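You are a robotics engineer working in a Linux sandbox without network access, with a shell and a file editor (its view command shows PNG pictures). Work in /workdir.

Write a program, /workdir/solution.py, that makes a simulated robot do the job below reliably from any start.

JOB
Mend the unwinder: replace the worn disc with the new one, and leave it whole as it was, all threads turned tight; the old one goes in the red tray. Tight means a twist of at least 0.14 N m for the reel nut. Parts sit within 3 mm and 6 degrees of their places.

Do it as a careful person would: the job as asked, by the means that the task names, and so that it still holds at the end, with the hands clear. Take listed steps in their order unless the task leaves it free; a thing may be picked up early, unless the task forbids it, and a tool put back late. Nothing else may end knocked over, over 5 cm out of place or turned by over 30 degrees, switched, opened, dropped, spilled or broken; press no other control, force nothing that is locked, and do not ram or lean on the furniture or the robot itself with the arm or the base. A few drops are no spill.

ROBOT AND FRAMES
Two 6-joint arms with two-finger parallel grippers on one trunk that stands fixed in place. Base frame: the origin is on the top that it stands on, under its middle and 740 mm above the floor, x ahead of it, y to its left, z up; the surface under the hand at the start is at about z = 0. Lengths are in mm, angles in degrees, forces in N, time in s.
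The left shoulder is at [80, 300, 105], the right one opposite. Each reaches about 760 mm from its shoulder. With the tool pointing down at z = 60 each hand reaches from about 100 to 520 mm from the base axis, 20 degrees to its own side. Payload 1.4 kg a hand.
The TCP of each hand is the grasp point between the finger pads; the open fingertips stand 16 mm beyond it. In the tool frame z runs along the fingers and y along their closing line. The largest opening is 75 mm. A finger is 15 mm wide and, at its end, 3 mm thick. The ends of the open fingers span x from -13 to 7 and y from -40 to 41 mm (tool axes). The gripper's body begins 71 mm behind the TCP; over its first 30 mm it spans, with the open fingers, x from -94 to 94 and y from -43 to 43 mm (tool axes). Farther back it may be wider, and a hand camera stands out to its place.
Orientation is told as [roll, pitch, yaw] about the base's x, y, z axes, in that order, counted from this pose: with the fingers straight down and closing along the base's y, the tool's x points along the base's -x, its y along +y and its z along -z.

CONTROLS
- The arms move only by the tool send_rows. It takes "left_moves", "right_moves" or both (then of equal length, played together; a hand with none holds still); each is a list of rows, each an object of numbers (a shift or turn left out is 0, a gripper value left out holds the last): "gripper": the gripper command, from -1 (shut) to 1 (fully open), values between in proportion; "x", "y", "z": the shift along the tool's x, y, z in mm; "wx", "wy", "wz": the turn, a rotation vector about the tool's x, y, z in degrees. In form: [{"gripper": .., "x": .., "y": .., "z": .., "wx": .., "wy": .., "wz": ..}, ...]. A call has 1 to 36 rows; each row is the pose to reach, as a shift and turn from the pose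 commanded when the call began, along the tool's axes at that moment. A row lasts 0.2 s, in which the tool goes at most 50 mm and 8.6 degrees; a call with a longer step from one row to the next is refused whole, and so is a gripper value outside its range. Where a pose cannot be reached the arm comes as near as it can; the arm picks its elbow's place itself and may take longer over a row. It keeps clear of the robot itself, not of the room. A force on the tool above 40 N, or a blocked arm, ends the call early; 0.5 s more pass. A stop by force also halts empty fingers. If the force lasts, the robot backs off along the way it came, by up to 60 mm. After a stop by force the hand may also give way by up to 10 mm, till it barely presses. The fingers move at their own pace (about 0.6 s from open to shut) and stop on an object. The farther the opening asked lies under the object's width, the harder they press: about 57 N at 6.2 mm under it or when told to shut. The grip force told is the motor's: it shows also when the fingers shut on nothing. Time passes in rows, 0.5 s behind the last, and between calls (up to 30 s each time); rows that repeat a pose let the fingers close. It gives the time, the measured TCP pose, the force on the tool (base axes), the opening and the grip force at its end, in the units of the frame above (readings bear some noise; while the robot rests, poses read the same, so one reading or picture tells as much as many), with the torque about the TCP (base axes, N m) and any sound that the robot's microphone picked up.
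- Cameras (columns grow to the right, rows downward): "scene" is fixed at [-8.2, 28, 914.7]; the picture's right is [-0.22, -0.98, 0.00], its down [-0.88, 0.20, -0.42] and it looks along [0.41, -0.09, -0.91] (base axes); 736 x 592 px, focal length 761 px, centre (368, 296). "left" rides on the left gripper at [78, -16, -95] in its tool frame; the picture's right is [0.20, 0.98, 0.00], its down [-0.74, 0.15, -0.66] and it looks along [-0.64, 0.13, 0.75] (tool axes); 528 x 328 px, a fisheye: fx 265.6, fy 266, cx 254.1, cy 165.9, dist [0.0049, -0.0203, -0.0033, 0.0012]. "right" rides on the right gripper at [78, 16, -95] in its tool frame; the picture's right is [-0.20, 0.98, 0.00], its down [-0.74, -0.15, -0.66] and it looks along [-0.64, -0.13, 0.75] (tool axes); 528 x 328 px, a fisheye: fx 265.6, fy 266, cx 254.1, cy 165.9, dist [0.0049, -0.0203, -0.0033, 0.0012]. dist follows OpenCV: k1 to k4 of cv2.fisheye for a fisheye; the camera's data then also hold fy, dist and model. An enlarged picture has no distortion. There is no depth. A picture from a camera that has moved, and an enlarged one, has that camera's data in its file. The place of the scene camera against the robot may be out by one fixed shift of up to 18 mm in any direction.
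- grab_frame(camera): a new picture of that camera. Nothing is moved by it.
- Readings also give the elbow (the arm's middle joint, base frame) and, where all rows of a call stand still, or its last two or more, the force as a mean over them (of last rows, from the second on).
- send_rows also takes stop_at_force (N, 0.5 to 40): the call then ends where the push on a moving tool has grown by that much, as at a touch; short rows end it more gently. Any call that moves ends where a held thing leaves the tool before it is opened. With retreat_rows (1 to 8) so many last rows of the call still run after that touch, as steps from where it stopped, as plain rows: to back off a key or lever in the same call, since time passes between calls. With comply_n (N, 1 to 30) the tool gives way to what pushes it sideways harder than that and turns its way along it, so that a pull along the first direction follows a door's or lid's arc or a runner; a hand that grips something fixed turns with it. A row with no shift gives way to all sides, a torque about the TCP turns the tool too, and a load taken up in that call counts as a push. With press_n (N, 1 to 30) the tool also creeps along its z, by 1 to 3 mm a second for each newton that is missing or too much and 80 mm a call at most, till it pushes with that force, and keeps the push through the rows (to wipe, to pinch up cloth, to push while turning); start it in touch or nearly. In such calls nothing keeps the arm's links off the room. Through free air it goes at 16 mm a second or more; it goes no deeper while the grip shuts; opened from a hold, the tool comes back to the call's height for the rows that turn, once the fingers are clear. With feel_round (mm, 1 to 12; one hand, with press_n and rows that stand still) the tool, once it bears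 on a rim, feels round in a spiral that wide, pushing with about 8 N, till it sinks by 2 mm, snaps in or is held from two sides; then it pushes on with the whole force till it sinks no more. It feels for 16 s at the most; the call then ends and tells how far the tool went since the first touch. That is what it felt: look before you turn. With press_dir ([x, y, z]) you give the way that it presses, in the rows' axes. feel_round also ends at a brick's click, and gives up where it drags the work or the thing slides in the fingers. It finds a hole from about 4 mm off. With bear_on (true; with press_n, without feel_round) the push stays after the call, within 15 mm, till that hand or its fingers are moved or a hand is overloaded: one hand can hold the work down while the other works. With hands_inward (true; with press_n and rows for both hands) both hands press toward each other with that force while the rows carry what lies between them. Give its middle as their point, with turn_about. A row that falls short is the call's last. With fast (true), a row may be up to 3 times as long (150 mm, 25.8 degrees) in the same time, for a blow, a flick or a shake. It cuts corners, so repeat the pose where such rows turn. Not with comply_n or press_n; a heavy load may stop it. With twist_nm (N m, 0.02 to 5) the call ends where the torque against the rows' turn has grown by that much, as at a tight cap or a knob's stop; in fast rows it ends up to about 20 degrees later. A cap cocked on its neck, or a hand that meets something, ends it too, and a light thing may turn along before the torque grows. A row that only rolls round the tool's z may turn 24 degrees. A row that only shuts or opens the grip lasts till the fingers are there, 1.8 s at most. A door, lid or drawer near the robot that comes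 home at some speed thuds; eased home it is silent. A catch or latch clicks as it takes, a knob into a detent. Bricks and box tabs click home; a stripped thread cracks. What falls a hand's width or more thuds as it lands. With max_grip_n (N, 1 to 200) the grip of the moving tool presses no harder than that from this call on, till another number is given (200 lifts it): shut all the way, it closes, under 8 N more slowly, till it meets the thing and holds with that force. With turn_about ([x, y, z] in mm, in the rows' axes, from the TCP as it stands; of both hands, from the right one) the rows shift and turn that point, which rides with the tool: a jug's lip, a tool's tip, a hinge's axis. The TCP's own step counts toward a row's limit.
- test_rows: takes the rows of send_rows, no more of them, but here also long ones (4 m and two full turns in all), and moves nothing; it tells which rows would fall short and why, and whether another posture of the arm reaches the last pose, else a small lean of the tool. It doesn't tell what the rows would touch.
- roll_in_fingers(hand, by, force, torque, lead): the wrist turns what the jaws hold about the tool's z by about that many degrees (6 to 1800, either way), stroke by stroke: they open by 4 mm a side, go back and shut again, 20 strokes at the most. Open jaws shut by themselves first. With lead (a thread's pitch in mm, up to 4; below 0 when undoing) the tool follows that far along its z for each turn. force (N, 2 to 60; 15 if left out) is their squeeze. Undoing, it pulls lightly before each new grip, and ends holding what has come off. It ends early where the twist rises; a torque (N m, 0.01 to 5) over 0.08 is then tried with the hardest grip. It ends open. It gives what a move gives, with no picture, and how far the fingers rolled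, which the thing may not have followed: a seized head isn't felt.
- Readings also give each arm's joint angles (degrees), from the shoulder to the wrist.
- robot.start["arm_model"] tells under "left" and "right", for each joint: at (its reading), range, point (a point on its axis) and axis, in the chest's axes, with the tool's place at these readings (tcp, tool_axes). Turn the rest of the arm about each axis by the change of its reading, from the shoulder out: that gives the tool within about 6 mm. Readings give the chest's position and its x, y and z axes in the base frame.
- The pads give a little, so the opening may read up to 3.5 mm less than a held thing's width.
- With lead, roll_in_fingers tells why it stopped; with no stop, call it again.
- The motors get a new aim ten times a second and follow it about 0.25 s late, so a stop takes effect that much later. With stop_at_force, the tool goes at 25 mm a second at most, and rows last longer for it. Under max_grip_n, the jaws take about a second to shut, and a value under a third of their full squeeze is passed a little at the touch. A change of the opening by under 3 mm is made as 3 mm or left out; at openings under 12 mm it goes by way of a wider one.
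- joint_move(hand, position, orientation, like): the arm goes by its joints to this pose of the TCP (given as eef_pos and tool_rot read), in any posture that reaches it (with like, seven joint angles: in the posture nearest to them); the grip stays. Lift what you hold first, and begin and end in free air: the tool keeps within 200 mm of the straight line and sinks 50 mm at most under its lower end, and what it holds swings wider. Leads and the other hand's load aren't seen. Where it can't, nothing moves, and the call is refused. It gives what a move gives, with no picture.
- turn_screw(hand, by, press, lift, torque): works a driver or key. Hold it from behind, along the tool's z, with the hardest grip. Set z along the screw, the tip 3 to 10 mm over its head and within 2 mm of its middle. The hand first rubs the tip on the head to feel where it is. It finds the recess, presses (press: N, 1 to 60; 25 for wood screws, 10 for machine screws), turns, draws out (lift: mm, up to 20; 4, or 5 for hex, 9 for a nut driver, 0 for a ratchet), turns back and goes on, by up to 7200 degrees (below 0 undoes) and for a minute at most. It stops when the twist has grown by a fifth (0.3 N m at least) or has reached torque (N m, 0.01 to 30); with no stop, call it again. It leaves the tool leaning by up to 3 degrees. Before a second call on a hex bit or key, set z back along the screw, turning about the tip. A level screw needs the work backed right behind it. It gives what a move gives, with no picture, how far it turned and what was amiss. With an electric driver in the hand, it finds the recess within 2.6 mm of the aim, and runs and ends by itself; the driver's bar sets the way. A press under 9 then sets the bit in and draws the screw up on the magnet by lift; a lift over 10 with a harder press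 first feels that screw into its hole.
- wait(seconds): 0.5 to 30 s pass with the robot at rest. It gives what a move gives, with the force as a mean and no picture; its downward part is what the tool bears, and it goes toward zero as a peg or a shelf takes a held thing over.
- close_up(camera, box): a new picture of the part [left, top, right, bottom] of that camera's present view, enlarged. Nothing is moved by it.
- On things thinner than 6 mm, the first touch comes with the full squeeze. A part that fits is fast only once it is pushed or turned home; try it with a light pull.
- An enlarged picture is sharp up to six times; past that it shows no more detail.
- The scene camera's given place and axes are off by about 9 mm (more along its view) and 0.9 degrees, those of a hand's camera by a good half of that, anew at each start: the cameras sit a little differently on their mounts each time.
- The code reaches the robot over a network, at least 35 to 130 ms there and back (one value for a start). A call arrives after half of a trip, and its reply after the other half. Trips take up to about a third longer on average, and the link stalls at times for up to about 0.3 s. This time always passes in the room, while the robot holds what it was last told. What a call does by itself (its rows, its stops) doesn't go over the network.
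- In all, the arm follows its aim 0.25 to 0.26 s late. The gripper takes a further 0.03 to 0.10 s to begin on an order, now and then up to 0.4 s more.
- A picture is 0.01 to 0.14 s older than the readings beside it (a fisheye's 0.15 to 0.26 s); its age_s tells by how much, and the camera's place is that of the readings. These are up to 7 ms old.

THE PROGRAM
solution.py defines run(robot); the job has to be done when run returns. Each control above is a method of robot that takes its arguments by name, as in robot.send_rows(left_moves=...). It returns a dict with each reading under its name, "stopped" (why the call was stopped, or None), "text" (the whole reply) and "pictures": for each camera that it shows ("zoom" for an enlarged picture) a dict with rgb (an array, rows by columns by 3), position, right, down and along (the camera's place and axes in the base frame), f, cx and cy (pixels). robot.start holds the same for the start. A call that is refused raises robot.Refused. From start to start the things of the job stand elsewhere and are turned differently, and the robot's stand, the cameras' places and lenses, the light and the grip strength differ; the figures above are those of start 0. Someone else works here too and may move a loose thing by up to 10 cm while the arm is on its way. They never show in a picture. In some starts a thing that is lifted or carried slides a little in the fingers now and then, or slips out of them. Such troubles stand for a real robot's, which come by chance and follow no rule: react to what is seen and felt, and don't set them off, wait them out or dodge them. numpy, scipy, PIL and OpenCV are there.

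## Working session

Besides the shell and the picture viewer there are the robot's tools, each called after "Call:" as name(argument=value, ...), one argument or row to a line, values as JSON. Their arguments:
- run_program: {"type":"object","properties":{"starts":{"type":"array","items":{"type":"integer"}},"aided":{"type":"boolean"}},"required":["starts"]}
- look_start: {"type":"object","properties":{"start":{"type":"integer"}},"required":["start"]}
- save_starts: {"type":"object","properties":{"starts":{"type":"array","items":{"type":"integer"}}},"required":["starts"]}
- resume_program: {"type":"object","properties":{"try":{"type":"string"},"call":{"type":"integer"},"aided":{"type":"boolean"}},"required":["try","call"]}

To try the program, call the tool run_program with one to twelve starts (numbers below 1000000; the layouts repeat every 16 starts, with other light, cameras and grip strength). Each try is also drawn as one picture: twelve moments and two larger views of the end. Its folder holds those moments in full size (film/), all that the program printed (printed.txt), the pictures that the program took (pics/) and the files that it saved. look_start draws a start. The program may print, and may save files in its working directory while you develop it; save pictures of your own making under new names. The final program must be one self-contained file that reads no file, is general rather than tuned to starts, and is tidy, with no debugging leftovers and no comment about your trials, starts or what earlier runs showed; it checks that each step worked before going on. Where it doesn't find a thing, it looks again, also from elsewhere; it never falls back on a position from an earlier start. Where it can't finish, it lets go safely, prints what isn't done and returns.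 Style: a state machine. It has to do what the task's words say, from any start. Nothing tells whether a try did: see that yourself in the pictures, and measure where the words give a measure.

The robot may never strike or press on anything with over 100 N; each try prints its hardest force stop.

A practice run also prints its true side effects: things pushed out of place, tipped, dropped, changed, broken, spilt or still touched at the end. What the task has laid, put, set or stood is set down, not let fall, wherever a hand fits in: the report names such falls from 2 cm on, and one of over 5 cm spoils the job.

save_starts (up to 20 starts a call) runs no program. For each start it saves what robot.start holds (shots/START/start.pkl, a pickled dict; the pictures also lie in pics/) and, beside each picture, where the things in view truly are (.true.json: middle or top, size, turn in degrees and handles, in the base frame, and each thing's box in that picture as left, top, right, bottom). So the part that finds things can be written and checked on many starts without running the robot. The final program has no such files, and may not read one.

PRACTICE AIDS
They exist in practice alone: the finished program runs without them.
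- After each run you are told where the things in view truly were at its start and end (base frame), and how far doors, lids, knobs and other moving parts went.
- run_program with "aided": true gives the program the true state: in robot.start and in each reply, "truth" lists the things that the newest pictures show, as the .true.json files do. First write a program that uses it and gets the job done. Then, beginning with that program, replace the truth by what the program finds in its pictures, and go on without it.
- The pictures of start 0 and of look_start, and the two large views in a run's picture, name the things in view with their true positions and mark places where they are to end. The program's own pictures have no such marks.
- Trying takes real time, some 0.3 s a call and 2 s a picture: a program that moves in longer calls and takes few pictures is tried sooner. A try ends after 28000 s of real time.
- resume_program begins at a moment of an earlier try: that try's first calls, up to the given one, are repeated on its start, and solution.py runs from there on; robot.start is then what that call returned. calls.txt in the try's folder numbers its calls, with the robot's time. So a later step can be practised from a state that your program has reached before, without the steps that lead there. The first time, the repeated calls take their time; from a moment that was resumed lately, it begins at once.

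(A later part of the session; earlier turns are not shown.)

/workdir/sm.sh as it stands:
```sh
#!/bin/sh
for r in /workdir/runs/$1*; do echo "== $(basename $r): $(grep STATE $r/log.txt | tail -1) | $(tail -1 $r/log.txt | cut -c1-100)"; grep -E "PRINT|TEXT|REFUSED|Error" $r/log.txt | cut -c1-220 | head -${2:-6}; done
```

Call:
run_program(
  starts=[3,5,10,14,12,7],
  aided=true,
)

```text
start 3: the program ran to its end; ended at 912 s after 536 calls; force stops 0; side effects: rs bush is still touched; picture: runs/015_start3/film.png
truly, at the start (base frame, mm): unwinder base middle [297.0, -123.0, 59.0], turned -79.0 degrees; new disc middle [303.0, 182.0, 21.0], turned 66.0 degrees; string reel middle [297.0, -123.0, 70.0], turned -79.0 degrees; centring bush middle [297.0, -123.0, 93.0], turned -79.0 degrees; reel nut middle [297.0, -123.0, 112.0], turned -79.0 degrees; red tray top [290.0, -332.0, 4.0], turned 66.0 degrees; red tray middle [290.0, -332.0, 15.0], turned -114.0 degrees; spares board middle [303.0, 182.0, 8.0], turned -114.0 degrees; towel middle [305.0, 479.0, 22.0], its own corners [[214.0, 462.0, 4.0], [268.0, 528.0, 4.0], [254.0, 563.0, 13.0], [434.0, 388.0, 10.0]], 25% lying open; unwinder leaflet middle [520.0, -76.0, 133.0], turned -89.0 degrees; red t-shirt middle [317.0, -644.0, 32.0], its own corners (two of the hem, then the upper outer ends) [[396.0, -640.0, 1.0], [324.0, -648.0, 1.0], [268.0, -546.0, 1.0], [372.0, -721.0, 1.0]], the middle of its top edge [233.0, -622.0, 5.0], 21% lying open
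truly, at the end (base frame, mm): unwinder base middle [297.0, -123.0, 59.0], turned -79.0 degrees; new disc middle [297.0, -124.0, 35.0], turned 11.0 degrees; reel hub middle [297.0, -123.0, 55.0], turned -79.0 degrees; string reel middle [298.0, -123.0, 70.0], turned -79.0 degrees; centring bush middle [303.0, -124.0, 128.0], turned -79.0 degrees; reel nut middle [226.0, 77.0, 9.0], turned -31.0 degrees; worn disc middle [290.0, -332.0, 9.0], turned -94.0 degrees; red tray top [290.0, -332.0, 4.0], turned 66.0 degrees; towel middle [305.0, 479.0, 22.0], its own corners [[214.0, 462.0, 4.0], [268.0, 528.0, 4.0], [254.0, 563.0, 13.0], [434.0, 388.0, 10.0]], 25% lying open; unwinder leaflet middle [520.0, -76.0, 133.0], turned -89.0 degrees; red tray middle [290.0, -332.0, 15.0], turned -114.0 degrees; spares board middle [303.0, 182.0, 8.0], turned -114.0 degrees
Trouble: the centring bush does not go down the spindle

start 5: the program ran to its end; ended at 555 s after 367 calls; force stops 0; side effects: rs worn is still touched; picture: runs/015_start5/film.png
truly, at the start (base frame, mm): unwinder base middle [351.0, -148.0, 59.0], turned -73.0 degrees; new disc middle [358.0, 78.0, 21.0], turned 101.0 degrees; string reel middle [351.0, -148.0, 70.0], turned -73.0 degrees; centring bush middle [351.0, -148.0, 93.0], turned -73.0 degrees; reel nut middle [351.0, -148.0, 112.0], turned -73.0 degrees; red tray top [311.0, -410.0, 4.0], turned 70.0 degrees; towel middle [305.0, 379.0, 22.0], its own corners [[214.0, 362.0, 4.0], [268.0, 428.0, 4.0], [254.0, 463.0, 13.0], [434.0, 288.0, 10.0]], 25% lying open; unwinder leaflet middle [557.0, -260.0, 133.0], turned -87.0 degrees; red tray middle [311.0, -410.0, 15.0], turned -110.0 degrees; spares board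 middle [358.0, 78.0, 8.0], turned -79.0 degrees
truly, at the end (base frame, mm): unwinder base middle [351.0, -148.0, 59.0], turned -73.0 degrees; new disc middle [358.0, 78.0, 21.0], turned 101.0 degrees; reel hub middle [135.0, 53.0, 16.0], turned -23.0 degrees; string reel middle [211.0, -35.0, 22.0], turned -43.0 degrees; centring bush middle [225.0, 70.0, 10.0], turned -39.0 degrees; reel nut middle [239.0, -559.0, 9.0], turned -129.0 degrees; worn disc middle [306.0, -411.0, 55.0], turned -130.0 degrees; red tray top [311.0, -410.0, 4.0], turned 70.0 degrees; red tray middle [311.0, -410.0, 15.0], turned -110.0 degrees; towel middle [305.0, 379.0, 22.0], its own corners [[214.0, 362.0, 4.0], [268.0, 428.0, 4.0], [254.0, 463.0, 13.0], [434.0, 288.0, 10.0]], 25% lying open; unwinder leaflet middle [557.0, -260.0, 133.0], turned -87.0 degrees; red t-shirt middle [317.0, -744.0, 32.0], its own corners (two of the hem, then the upper outer ends) [[396.0, -740.0, 1.0], [324.0, -748.0, 1.0], [268.0, -646.0, 1.0], [372.0, -821.0, 1.0]], the middle of its top edge [233.0, -722.0, 5.0], 21% lying open; spares board middle [358.0, 78.0, 8.0], turned -79.0 degrees
Trouble: the worn disc is not to be seen in the fingers

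start 10: the program ran to its end; ended at 518 s after 325 calls; force stops 0; side effects: rs worn is still touched; picture: runs/015_start10/film.png
truly, at the start (base frame, mm): unwinder base middle [317.0, 3.0, 59.0], turned -62.0 degrees; new disc middle [240.0, 272.0, 21.0], turned 83.0 degrees; string reel middle [317.0, 3.0, 70.0], turned -62.0 degrees; centring bush middle [317.0, 3.0, 93.0], turned -62.0 degrees; reel nut middle [317.0, 3.0, 112.0], turned -62.0 degrees; worn disc middle [317.0, 3.0, 35.0], turned -62.0 degrees; red tray top [291.0, -269.0, 4.0], turned 115.0 degrees; red tray middle [291.0, -269.0, 15.0], turned -65.0 degrees; spares board middle [240.0, 272.0, 8.0], turned -97.0 degrees; unwinder leaflet middle [527.0, 37.0, 133.0], turned -90.0 degrees; red t-shirt middle [267.0, -544.0, 32.0], its own corners (two of the hem, then the upper outer ends) [[346.0, -540.0, 1.0], [274.0, -548.0, 1.0], [218.0, -446.0, 1.0], [322.0, -621.0, 1.0]], the middle of its top edge [183.0, -522.0, 5.0], 21% lying open; towel middle [255.0, 579.0, 22.0], its own corners [[164.0, 562.0, 4.0], [218.0, 628.0, 4.0], [204.0, 663.0, 13.0], [384.0, 488.0, 10.0]], 25% lying open
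truly, at the end (base frame, mm): unwinder base middle [317.0, 3.0, 59.0], turned -62.0 degrees; new disc middle [240.0, 272.0, 21.0], turned 83.0 degrees; reel hub middle [160.0, 62.0, 16.0], turned -37.0 degrees; string reel middle [146.0, -59.0, 22.0], turned -40.0 degrees; centring bush middle [360.0, -155.0, 10.0], turned -86.0 degrees; reel nut middle [422.0, -257.0, 9.0], turned -80.0 degrees; worn disc middle [298.0, -267.0, 52.0], turned -97.0 degrees; red tray top [291.0, -269.0, 4.0], turned 115.0 degrees; red tray middle [291.0, -269.0, 15.0], turned -65.0 degrees; spares board middle [240.0, 272.0, 8.0], turned -97.0 degrees; towel middle [255.0, 579.0, 22.0], its own corners [[164.0, 562.0, 4.0], [218.0, 628.0, 4.0], [204.0, 663.0, 13.0], [384.0, 488.0, 10.0]], 25% lying open; red t-shirt middle [267.0, -544.0, 32.0], its own corners (two of the hem, then the upper outer ends) [[346.0, -540.0, 1.0], [274.0, -548.0, 1.0], [218.0, -446.0, 1.0], [322.0, -621.0, 1.0]], the middle of its top edge [183.0, -522.0, 5.0], 21% lying open; unwinder leaflet middle [527.0, 37.0, 133.0], turned -90.0 degrees
Trouble: the worn disc is not to be seen in the fingers

start 14: the program ran to its end; ended at 405 s after 267 calls; force stops 0; side effects: rs base is still touched; picture: runs/015_start14/film.png
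truly, at the start (base frame, mm): unwinder base middle [165.0, 2.0, 59.0], turned -77.0 degrees; new disc middle [355.0, 251.0, 21.0], turned 95.0 degrees; string reel middle [165.0, 2.0, 70.0], turned -77.0 degrees; centring bush middle [165.0, 2.0, 93.0], turned -77.0 degrees; reel nut middle [165.0, 2.0, 112.0], turned -77.0 degrees; red tray top [283.0, -253.0, 4.0], turned 102.0 degrees; spares board middle [355.0, 251.0, 8.0], turned -85.0 degrees; red tray middle [283.0, -253.0, 15.0], turned -78.0 degrees; unwinder leaflet middle [514.0, -55.0, 133.0], turned -90.0 degrees; towel middle [305.0, 529.0, 22.0], its own corners [[214.0, 512.0, 4.0], [268.0, 578.0, 4.0], [254.0, 613.0, 13.0], [434.0, 438.0, 10.0]], 25% lying open; red t-shirt middle [317.0, -594.0, 32.0], its own corners (two of the hem, then the upper outer ends) [[396.0, -590.0, 1.0], [324.0, -598.0, 1.0], [268.0, -496.0, 1.0], [372.0, -671.0, 1.0]], the middle of its top edge [233.0, -572.0, 5.0], 21% lying open
truly, at the end (base frame, mm): unwinder base middle [165.0, 2.0, 59.0], turned -77.0 degrees; new disc middle [355.0, 251.0, 21.0], turned 95.0 degrees; string reel middle [164.0, 3.0, 70.0], turned -80.0 degrees; centring bush middle [449.0, 342.0, 10.0], turned 2.0 degrees; reel nut middle [250.0, 136.0, 9.0], turned -40.0 degrees; red tray top [283.0, -253.0, 4.0], turned 102.0 degrees; red tray middle [283.0, -253.0, 15.0], turned -78.0 degrees; red t-shirt middle [317.0, -594.0, 32.0], its own corners (two of the hem, then the upper outer ends) [[396.0, -590.0, 1.0], [324.0, -598.0, 1.0], [268.0, -496.0, 1.0], [372.0, -671.0, 1.0]], the middle of its top edge [233.0, -572.0, 5.0], 21% lying open; spares board middle [355.0, 251.0, 8.0], turned -85.0 degrees; unwinder leaflet middle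 [514.0, -55.0, 133.0], turned -90.0 degrees
Trouble: the left arm was stopped: stopped in row 9 (left hand): the held thing left the tool; the commanded pose is now the measured one

start 12: the program ran to its end; ended at 991 s after 666 calls; force stops 0; side effects: none; picture: runs/015_start12/film.png
truly, at the start (base frame, mm): unwinder base middle [210.0, -139.0, 59.0], turned -133.0 degrees; new disc middle [290.0, 145.0, 21.0], turned 80.0 degrees; string reel middle [210.0, -139.0, 70.0], turned -133.0 degrees; centring bush middle [210.0, -139.0, 93.0], turned -133.0 degrees; reel nut middle [210.0, -139.0, 112.0], turned -133.0 degrees; red tray top [304.0, -363.0, 4.0], turned 72.0 degrees; red tray middle [304.0, -363.0, 15.0], turned -108.0 degrees; towel middle [355.0, 429.0, 22.0], its own corners [[264.0, 412.0, 4.0], [318.0, 478.0, 4.0], [304.0, 513.0, 13.0], [484.0, 338.0, 10.0]], 25% lying open; spares board middle [290.0, 145.0, 8.0], turned -100.0 degrees; unwinder leaflet middle [580.0, -167.0, 133.0], turned -82.0 degrees; red t-shirt middle [367.0, -694.0, 32.0], its own corners (two of the hem, then the upper outer ends) [[446.0, -690.0, 1.0], [374.0, -698.0, 1.0], [318.0, -596.0, 1.0], [422.0, -771.0, 1.0]], the middle of its top edge [283.0, -672.0, 5.0], 21% lying open
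truly, at the end (base frame, mm): unwinder base middle [210.0, -139.0, 59.0], turned -133.0 degrees; new disc middle [210.0, -139.0, 35.0], turned 76.0 degrees; string reel middle [210.0, -139.0, 70.0], turned -134.0 degrees; centring bush middle [210.0, -139.0, 93.0], turned -134.0 degrees; reel nut middle [210.0, -139.0, 113.0], turned -87.0 degrees; worn disc middle [306.0, -369.0, 9.0], turned -176.0 degrees; red tray top [304.0, -363.0, 4.0], turned 72.0 degrees; towel middle [355.0, 429.0, 22.0], its own corners [[264.0, 412.0, 4.0], [318.0, 478.0, 4.0], [304.0, 513.0, 13.0], [484.0, 338.0, 10.0]], 25% lying open; red tray middle [304.0, -363.0, 15.0], turned -108.0 degrees; spares board middle [290.0, 145.0, 8.0], turned -100.0 degrees; unwinder leaflet middle [580.0, -167.0, 133.0], turned -82.0 degrees

start 7: the program ran to its end; ended at 394 s after 269 calls; force stops 0; side effects: none; picture: runs/015_start7/film.png
truly, at the start (base frame, mm): unwinder base middle [387.0, -72.0, 59.0], turned -135.0 degrees; new disc middle [362.0, 196.0, 21.0], turned 126.0 degrees; string reel middle [387.0, -72.0, 70.0], turned -135.0 degrees; centring bush middle [387.0, -72.0, 93.0], turned -135.0 degrees; reel nut middle [387.0, -72.0, 112.0], turned -135.0 degrees; red tray top [382.0, -337.0, 4.0], turned 126.0 degrees; red tray middle [382.0, -337.0, 15.0], turned -54.0 degrees; spares board middle [362.0, 196.0, 8.0], turned -54.0 degrees; towel middle [355.0, 479.0, 22.0], its own corners [[264.0, 462.0, 4.0], [318.0, 528.0, 4.0], [304.0, 563.0, 13.0], [484.0, 388.0, 10.0]], 25% lying open; unwinder leaflet middle [609.0, -60.0, 133.0], turned -92.0 degrees; red t-shirt middle [367.0, -644.0, 32.0], its own corners (two of the hem, then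 the upper outer ends) [[446.0, -640.0, 1.0], [374.0, -648.0, 1.0], [318.0, -546.0, 1.0], [422.0, -721.0, 1.0]], the middle of its top edge [283.0, -622.0, 5.0], 21% lying open
truly, at the end (base frame, mm): unwinder base middle [387.0, -72.0, 59.0], turned -135.0 degrees; new disc middle [362.0, 196.0, 21.0], turned 126.0 degrees; string reel middle [387.0, -72.0, 70.0], turned -135.0 degrees; centring bush middle [387.0, -72.0, 93.0], turned -135.0 degrees; reel nut middle [140.0, 302.0, 20.0], turned 32.0 degrees; worn disc middle [387.0, -72.0, 35.0], turned -135.0 degrees; red tray top [382.0, -337.0, 4.0], turned 126.0 degrees; towel middle [355.0, 479.0, 22.0], its own corners [[264.0, 462.0, 4.0], [318.0, 528.0, 4.0], [304.0, 563.0, 13.0], [484.0, 388.0, 10.0]], 25% lying open; spares board middle [362.0, 196.0, 8.0], turned -54.0 degrees
Trouble: the right arm was stopped: stopped in row 10 (right hand): the held thing left the tool; the commanded pose is now the measured one
```

```bash
cd /workdir; ./sm.sh 015
```

```text
== 015_start10: [325 518s] STATE recover  real 738 | [325 518s] END real 738
[325 518s] PRINT Trouble: the worn disc is not to be seen in the fingers
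== 015_start12: [558 841s] STATE tighten reel nut real 1156 | [666 991s] END real 1450
== 015_start14: [267 405s] STATE recover  real 616 | [267 405s] END real 616
[267 405s]   TEXT send_rows ['stopped in row 9 (left hand): the held thing left the tool; the commanded pose is now the measured one'] stopped in row 9 (left hand): the held thing left the tool; the commanded pose is now
[267 405s] PRINT Trouble: the left arm was stopped: stopped in row 9 (left hand): the held thing left the tool; the commanded pose is now the measured one
== 015_start3: [536 912s] STATE recover  real 1294 | [536 912s] END real 1294
[536 912s] PRINT Trouble: the centring bush does not go down the spindle
== 015_start5: [367 555s] STATE recover  real 807 | [367 555s] END real 807
[367 555s] PRINT Trouble: the worn disc is not to be seen in the fingers
== 015_start7: [269 394s] STATE recover  real 689 | [269 394s] END real 689
[269 394s]   TEXT send_rows ['heard: thud', 'stopped in row 10 (right hand): the held thing left the tool; the commanded pose is now the measured one'] stopped in row 10 (right hand): the held thing left the tool; the co
[269 394s] PRINT Trouble: the right arm was stopped: stopped in row 10 (right hand): the held thing left the tool; the commanded pose is now the measured one
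```

```bash
cd /workdir && ls . src dev && wc -l src/* && cat src/10_basics.py src/20_vision.py
```

```text
.:
__pycache__
b.sh
dev
lg.sh
mont.py
pics
runs
shots
sm.sh
solution.py
src
st.sh
start0

dev:
a1.py
a2.py
a3.py
a4.py
ba.py
debug.py
e1.py
e2.py
e3.py
e4.py
e5.py
e6.py
e7.py
e8.py
e9.py
kin0.py
lib0.py
main.py
off.py
pic.py
s1.py
s2.py
s3.py
s4.py
s5.py
setup.py
state.py
stop.py
view.py
vis0.py

src:
10_basics.py
20_vision.py
30_parts.py
40_arm.py
50_bench.py
60_hands.py
70_job.py
  110 src/10_basics.py
  297 src/20_vision.py
   71 src/30_parts.py
  386 src/40_arm.py
  253 src/50_bench.py
  180 src/60_hands.py
  123 src/70_job.py
 1420 total
"""Mend the string unwinder: swap its worn brake disc for the new one.

On the spindle sit, from below: disc, carrier, reel, centring bush, reel nut.
The job is a state machine: find the things, calibrate both arms against the
unwinder, unscrew the nut, park the parts, put the worn disc in the red tray,
thread the new disc and the parts back on, screw the nut tight and inspect.

Lengths are in mm, angles in degrees, forces in N.
"""
from dataclasses import dataclass
from typing import NamedTuple

import cv2
import numpy as np
from scipy.optimize import least_squares
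from scipy.spatial.transform import Rotation

UP = np.array([0.0, 0.0, 1.0])
FLAT = np.array([1.0, 1.0, 0.0])
TOOL_DOWN = np.diag([-1.0, 1.0, -1.0])


class Trouble(Exception):
    """A step did not work out."""


# ---------------------------------------------------------------- geometry

def turn(vector):
    return Rotation.from_rotvec(np.radians(vector)).as_matrix()


def turn_vector(matrix):
    return np.degrees(Rotation.from_matrix(matrix).as_rotvec())


def length(v):
    return float(np.linalg.norm(v))


def unit(v):
    return v / (np.linalg.norm(v, axis=-1, keepdims=True) + 1e-12)


def bearing(v):
    return float(np.degrees(np.arctan2(v[1], v[0])))


def heading(angle):
    return np.array([np.cos(np.radians(angle)), np.sin(np.radians(angle)), 0.0])


def wrap(angle, period=360.0):
    return (angle + period / 2) % period - period / 2


def angle_between(a, b):
    return float(np.degrees(np.arctan2(length(np.cross(a, b)), np.dot(a, b))))


def swing(a, b):
    """The smallest turn that takes direction a to direction b."""
    return turn(unit(np.cross(a, b)) * angle_between(a, b))


class Pose(NamedTuple):
    p: np.ndarray
    R: np.ndarray

    def __matmul__(self, other):
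        return Pose(self.p + self.R @ other.p, self.R @ other.R)

    def at(self, local):
        return np.asarray(local, float) @ self.R.T + self.p

    def local(self, point):
        return (np.asarray(point, float) - self.p) @ self.R

    def inverse(self):
        return Pose(-self.R.T @ self.p, self.R.T)

    def moved(self, shift):
        return Pose(self.p + shift, self.R)

    def turned(self, matrix, pivot):
        return Pose(pivot + matrix @ (self.p - pivot), matrix @ self.R)

    def toward(self, other, share):
        step = turn(turn_vector(other.R @ self.R.T) * share)
        return Pose(self.p + (other.p - self.p) * share, step @ self.R)

    @property
    def axis(self):
        return self.R[:, 2]


def upright(point, yaw=0.0):
    return Pose(np.array(point, float), turn(UP * yaw))




def apart(a, b):
    """How far apart points are, seen from above."""
    return np.linalg.norm((a - b) * FLAT, axis=-1)


def square_grid(reach, step):
    ticks = np.arange(-int(reach / step), int(reach / step) + 1) * step
    return np.dstack(np.meshgrid(ticks, ticks)).reshape(-1, 2)
# ---------------------------------------------------------------- pictures

class View:
    """A picture together with the pose of its camera."""

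    def __init__(self, picture):
        self.rgb = np.asarray(picture["rgb"])
        axes = np.array([picture["right"], picture["down"], picture["along"]], float).T
        self.camera = Pose(np.array(picture["position"], float),
                           Rotation.from_matrix(axes).as_matrix())
        self.f = np.array([picture["f"], picture.get("fy", picture["f"])], float)
        self.centre = np.array([picture["cx"], picture["cy"]]) - 0.5
        self.fisheye = picture["dist"] if picture.get("model") == "fisheye" else None
        self.size = np.array(self.rgb.shape[1::-1])
        self.smooth = cv2.GaussianBlur(self.rgb.astype(np.float32), (0, 0), 0.8)
        self.fingers = np.zeros(self.rgb.shape[:2], np.uint8)
        self.tool = None
        self.slope_maps = {}

    def project(self, points):
        d = self.camera.local(points)
        xy = d[..., :2] / np.maximum(d[..., 2:], 1e-3)
        if self.fisheye is not None:
            r = np.linalg.norm(xy, axis=-1, keepdims=True) + 1e-9
            t = np.arctan(r)
            xy = xy / r * t * (1 + sum(k * t ** (2 * i + 2) for i, k in enumerate(self.fisheye)))
        return self.centre + self.f * xy

    def ray(self, pixel):
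        xy = (np.asarray(pixel, float) - self.centre) / self.f
        return unit(np.concatenate([xy, np.ones_like(xy[..., :1])], -1) @ self.camera.R.T)

    def on_level(self, pixel, height):
        d = self.ray(pixel)
        return self.camera.p + d * (height - self.camera.p[2]) / np.minimum(d[..., 2:], -1e-3)

    def scale(self, point):
        """Pixels per mm at that point."""
        d = self.camera.local(point)
        return self.f[0] / max(d[2] if self.fisheye is None else length(d), 1.0)

    def inside(self, pixels, margin=4):
        return np.all((pixels > margin) & (pixels < self.size - 1 - margin), axis=-1)

    def colours(self, pixels):
        pixels = np.clip(pixels, -1e4, 1e4).astype(np.float32)
        return cv2.remap(self.smooth, pixels, None, cv2.INTER_LINEAR,
                         borderMode=cv2.BORDER_REPLICATE)

    def slopes(self, pixels, blur):
        """How the colour's logarithm changes along x and along y within blur pixels."""
        blur = 2 ** (round(2 * np.log2(max(blur, 1.5))) / 2)
        if blur not in self.slope_maps:
            log = cv2.GaussianBlur(np.log(self.smooth + 12), (0, 0), 0.65 * blur) * np.float32(blur)
            self.slope_maps[blur] = np.gradient(log, axis=(1, 0))
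        pixels = np.clip(pixels, -1e4, 1e4).astype(np.float32)
        return [cv2.remap(m, pixels, None, cv2.INTER_LINEAR) for m in self.slope_maps[blur]]


def round_brush(radius):
    return cv2.getStructuringElement(cv2.MORPH_ELLIPSE, (2 * radius + 1, 2 * radius + 1))


# Which way the logarithm of the colour changes from outside an edge to inside it.
ANY = np.zeros(3)
BLUER = np.array([-1.0, 0.0, 1.0])
REDDER = np.array([1.0, -1.0, 0.0])
LIGHTER = np.ones(3) / 3
NEAR, FAR, WHOLE = 1, -1, 0


class Ring(NamedTuple):
    """A circular edge round the z axis; half tells which side of it counts,
    seen from above."""
    radius: float
    z: float
    cue: np.ndarray
    half: int = WHOLE

    def raised(self, by):
        return self._replace(z=self.z + by)

    def samples(self, eye):
        a = np.linspace(0, 2 * np.pi, 30 + 6 * int(self.radius / 4 + 0.37), endpoint=False)
        out = np.c_[np.cos(a), np.sin(a), 0 * a]
        points = out * self.radius + UP * self.z
        keep = np.sum((eye - points) * out, 1) * self.half * (eye[2] - self.z) >= 0
        return points[keep], np.cross(UP, out[keep]), out[keep]


class Flank(NamedTuple):
    """The two outlines of a cylinder round the z axis."""
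    radius: float
    low: float
    high: float
    cue: np.ndarray

    def raised(self, by):
        return self._replace(low=self.low + by, high=self.high + by)

    def samples(self, eye):
        n = max(3, int((self.high - self.low) / 2.1))
        side = np.arccos(min(1.0, self.radius / max(np.hypot(eye[0], eye[1]), 1e-6)))
        a = np.repeat(np.arctan2(eye[1], eye[0]) + np.array([-side, side]), n)
        z = np.tile(self.low + (np.arange(n) + 0.5) * (self.high - self.low) / n, 2)
        out = np.c_[np.cos(a), np.sin(a), 0 * a]
        return out * self.radius + z[:, None] * UP, np.tile(UP, (2 * n, 1)), out


class Line(NamedTuple):
    """A level, straight edge whose outside faces away from the z axis."""
    start: tuple
    end: tuple
    cue: np.ndarray
    half: int = WHOLE

    def samples(self, eye):
        a, b = np.array(self.start, float), np.array(self.end, float)
        out = unit((a + b) * FLAT)
        n = 26 if (eye - a) @ out * self.half >= 0 else 0
        points = a + (b - a) * np.linspace(0.05, 0.95, n)[:, None]
        return points, np.tile(unit(b - a), (n, 1)), np.tile(out, (n, 1))


class Shape(NamedTuple):
    """What a thing looks like: its edges, the drums (radius, low, high) that hide
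    what lies behind them, the height of its middle, how far it reaches from there,
    and the turn after which it looks the same (0 if it is round)."""
    edges: list
    drums: list
    middle: float
    extent: float = 0.0
    period: float = 0.0

    def turns(self, pose, step=12.0):
        """The pose in all its turns that look different."""
        return [pose @ upright([0, 0, 0], yaw) for yaw in np.arange(0, max(self.period, 1), step)]

    def hides(self, points, eye, grow):
        d = eye - points
        dz = np.where(np.abs(d[:, 2]) < 1e-6, 1e-6, d[:, 2])
        nearest = -np.sum(points[:, :2] * d[:, :2], 1) / (np.sum(d[:, :2] ** 2, 1) + 1e-9)
        hidden = np.zeros(len(points), bool)
        for radius, low, high in self.drums:
            a, b = (low - grow - points[:, 2]) / dz, (high + grow - points[:, 2]) / dz
            enter, leave = np.maximum(np.minimum(a, b), 0), np.minimum(np.maximum(a, b), 1)
            t = np.clip(nearest, enter, np.maximum(enter, leave))
            off = np.linalg.norm(points[:, :2] + d[:, :2] * t[:, None], axis=1)
            hidden |= (leave > enter) & (off < radius + grow)
        return hidden


class Outline:
    """The visible edge points of a shape at a pose, as a view shows them."""

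    def __init__(self, view, shape, pose, others=()):
        eye = pose.local(view.camera.p)
        parts = [edge.samples(eye) for edge in shape.edges]
        local, along, out = (np.concatenate(column) for column in zip(*parts))
        edge = np.repeat(np.arange(len(parts)), [len(part[0]) for part in parts])
        points = pose.at(local)
        pixels = view.project(points)
        seen = view.inside(pixels) & ~shape.hides(local, eye, -0.25)
        for other, place in others:
            seen &= ~other.hides(place.local(points), place.local(view.camera.p), 1.0)
        seen[seen] = view.fingers[pixels[seen, 1].astype(int), pixels[seen, 0].astype(int)] == 0
        self.view, self.edge = view, edge[seen]
        self.points, self.pixels = points[seen], pixels[seen]
        self.cues = np.array([e.cue for e in shape.edges])[self.edge]
        self.tangents = unit(view.project(pose.at(local + 0.1 * along))[seen] - self.pixels)
        normals = self.tangents[:, ::-1] * [1, -1]
        outward = view.project(pose.at(local + 0.1 * out))[seen] - self.pixels
        self.normals = normals * np.where(np.sum(normals * outward, 1) < 0, -1, 1)[:, None]

    def search(self, spread):
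        """For each point: how many pixels outward the best edge lies, and its weight."""
        reach = int(2.5 * spread) + 4
        steps = np.arange(-reach, reach + 1.0)
        line = self.pixels[:, None] + self.normals[:, None] * steps[:, None]
        profile = sum(self.view.colours(line + s * self.tangents[:, None])
                      for s in (-1.2, 0, 1.2)) / 3
        slope = np.linalg.norm(profile[:, 2:] - profile[:, :-2], axis=2)
        log = np.log(profile + 12)
        change = log[:, :-4] - log[:, 4:]
        contrast = np.where(self.cues.any(1)[:, None], np.sum(change * self.cues[:, None], 2),
                            np.linalg.norm(change, axis=2) / 1.7)
        before, here, after, steps = slope[:, :-2], slope[:, 1:-1], slope[:, 2:], steps[2:-2]
        peak = (here >= before) & (here > after) & (contrast > 0.04)
        score = peak * np.minimum(contrast, 0.4) * np.exp(-0.5 * (steps / spread) ** 2)
        best = np.arange(len(score)), score.argmax(1)
        found = score[best] > 0
        bend = np.minimum(before[best] - 2 * here[best] + after[best], -1e-6)
        offset = steps[best[1]] + found * 0.5 * (before[best] - after[best]) / bend
        return offset, found * np.minimum(contrast[best] / 0.15, 1)

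    def pull(self):
        """How each point's pixel moves outward for a shift of the point."""
        d = self.view.camera.local(self.points)
        rate = np.c_[self.normals, -np.sum(self.normals * d[:, :2], 1) / d[:, 2]]
        return (rate * self.view.f[0] / d[:, 2:]) @ self.view.camera.R.T


class Sight(NamedTuple):
    pose: Pose
    quality: float  # the share of the visible outline that met an edge


FEWEST_POINTS = 20


def slide(view, shape, pose, shifts, step, others=()):
    """Try the pose at these shifts, step mm apart. Gives the best score and its pose."""
    outline = Outline(view, shape, pose, others)
    count = len(outline.points)
    if count < FEWEST_POINTS:
        return 0.0, pose
    some = np.linspace(0, count - 1, min(count, max(70, 50000 // len(shifts)))).astype(int)
    gx, gy = view.slopes(view.project(outline.points[some, None] + shifts),
                         step * view.scale(pose.at(UP * shape.middle)))
    nx, ny = outline.normals[some].T[:, :, None, None]
    cues = outline.cues[some, :, None]
    inward, sideways = -(gx * nx + gy * ny), gx * ny - gy * nx
    plain = np.abs(inward).mean(2) - np.abs(sideways).mean(2)
    cued = (inward @ cues - np.abs(sideways @ cues))[..., 0]
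    score = np.clip(np.where(cues.any(1), cued, plain), -0.03, 0.08).mean(0)
    return score.max() * count / (count + FEWEST_POINTS), pose.moved(shifts[score.argmax()])


def best_of(scored, count):
    return [pose for _, pose in sorted(scored, key=lambda entry: -entry[0])[:count]]


def refine(view, shape, pose, play, tilt, others=(), spreads=(7, 5, 3.5, 2.5, 1.5, 1.5)):
    """Pull the outline onto the picture's edges. play (mm) and tilt (degrees)
    tell how far the given pose is trusted."""
    first = pose
    trust = 4 / np.repeat([play, tilt], 3) ** 2.0
    quality = 0.0
    for spread in spreads:
        outline = Outline(view, shape, pose, others)
        if len(outline.points) < FEWEST_POINTS:
            return Sight(first, 0.0)
        offset, strength = outline.search(spread)
        middle = pose.at(UP * shape.middle)
        pull = outline.pull()
        rates = np.c_[pull, np.radians(np.cross(outline.points - middle, pull))]
        home = np.r_[first.at(UP * shape.middle) - middle, turn_vector(first.R @ pose.R.T)]
        step = np.zeros(6)
        for width in spread / np.array([1, 2, 3, 3]):
            weight = strength / (1 + ((offset - rates @ step) / max(width, 0.7)) ** 2) ** 2
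            step = np.linalg.solve(rates.T @ (rates * weight[:, None]) + np.diag(trust),
                                   rates.T @ (weight * offset) + trust * home)
        pose = pose.turned(turn(step[3:]), middle).moved(step[:3])
        close = max(1.0, 0.3 * view.scale(middle))
        quality = float(np.mean((strength > 0) & (np.abs(offset - rates @ step) < close)))
    return Sight(pose, quality)


def locate(view, shape, guess, play, tilt, others=(), any_turn=False):
    """Find a shape that lies within about play mm and tilt degrees of the guess."""
    middle = guess.at(UP * shape.middle)
    away = unit(middle - view.camera.p)
    across = (swing(view.camera.axis, away) @ view.camera.R)[:, :2]
    step = max(0.6, play / 18, 1.5 / view.scale(middle))
    shifts = square_grid(play, step) @ across.T
    if any_turn:
        turned = [slide(view, shape, pose, shifts, step, others) for pose in shape.turns(guess, 6)]
        guess = Pose(guess.p, best_of(turned, 1)[0].R)
    depths = np.linspace(-play, play, 2 * min(int(play / 5), 4) + 1) if play >= 5 else [0.0]
    scored = [slide(view, shape, guess.moved(away * d), shifts, step, others) for d in depths]
    sights = [refine(view, shape, start, 2 * play, tilt, others)
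              for start in best_of(scored, 2) + [guess]]
    if any_turn and shape.period:
        best = max(sights, key=lambda sight: sight.quality).pose
        turned = [slide(view, shape, pose, np.zeros((1, 3)), 2, others)
                  for pose in shape.turns(best, 2)]
        sights += [refine(view, shape, start, play, tilt, others) for start in best_of(turned, 2)]
    return max(sights, key=lambda sight: sight.quality)


TILE = 100.0
TABLE_TILES = [np.array([x, y, 0.0]) for x in np.arange(100, 601, TILE)
               for y in np.arange(-600, 601, TILE)]


def scan(view, shape, postures, others=()):
    """The likeliest poses of a shape anywhere on the table, in one of these postures."""
    step = float(np.clip(shape.extent / 14, 2.5, 5.0))
    shifts = square_grid(TILE / 2, step) @ np.eye(3)[:2]
    scored = [slide(view, shape, posture.moved(tile), shifts, step, others)
              for tile in TABLE_TILES if view.inside(view.project(tile), -20)
              for posture in postures]
    likely = []
    for pose in best_of(scored, 40):
        if all(apart(pose.p, other.p) > 25 for other in likely):
            likely.append(pose)
    return likely[:3]
```

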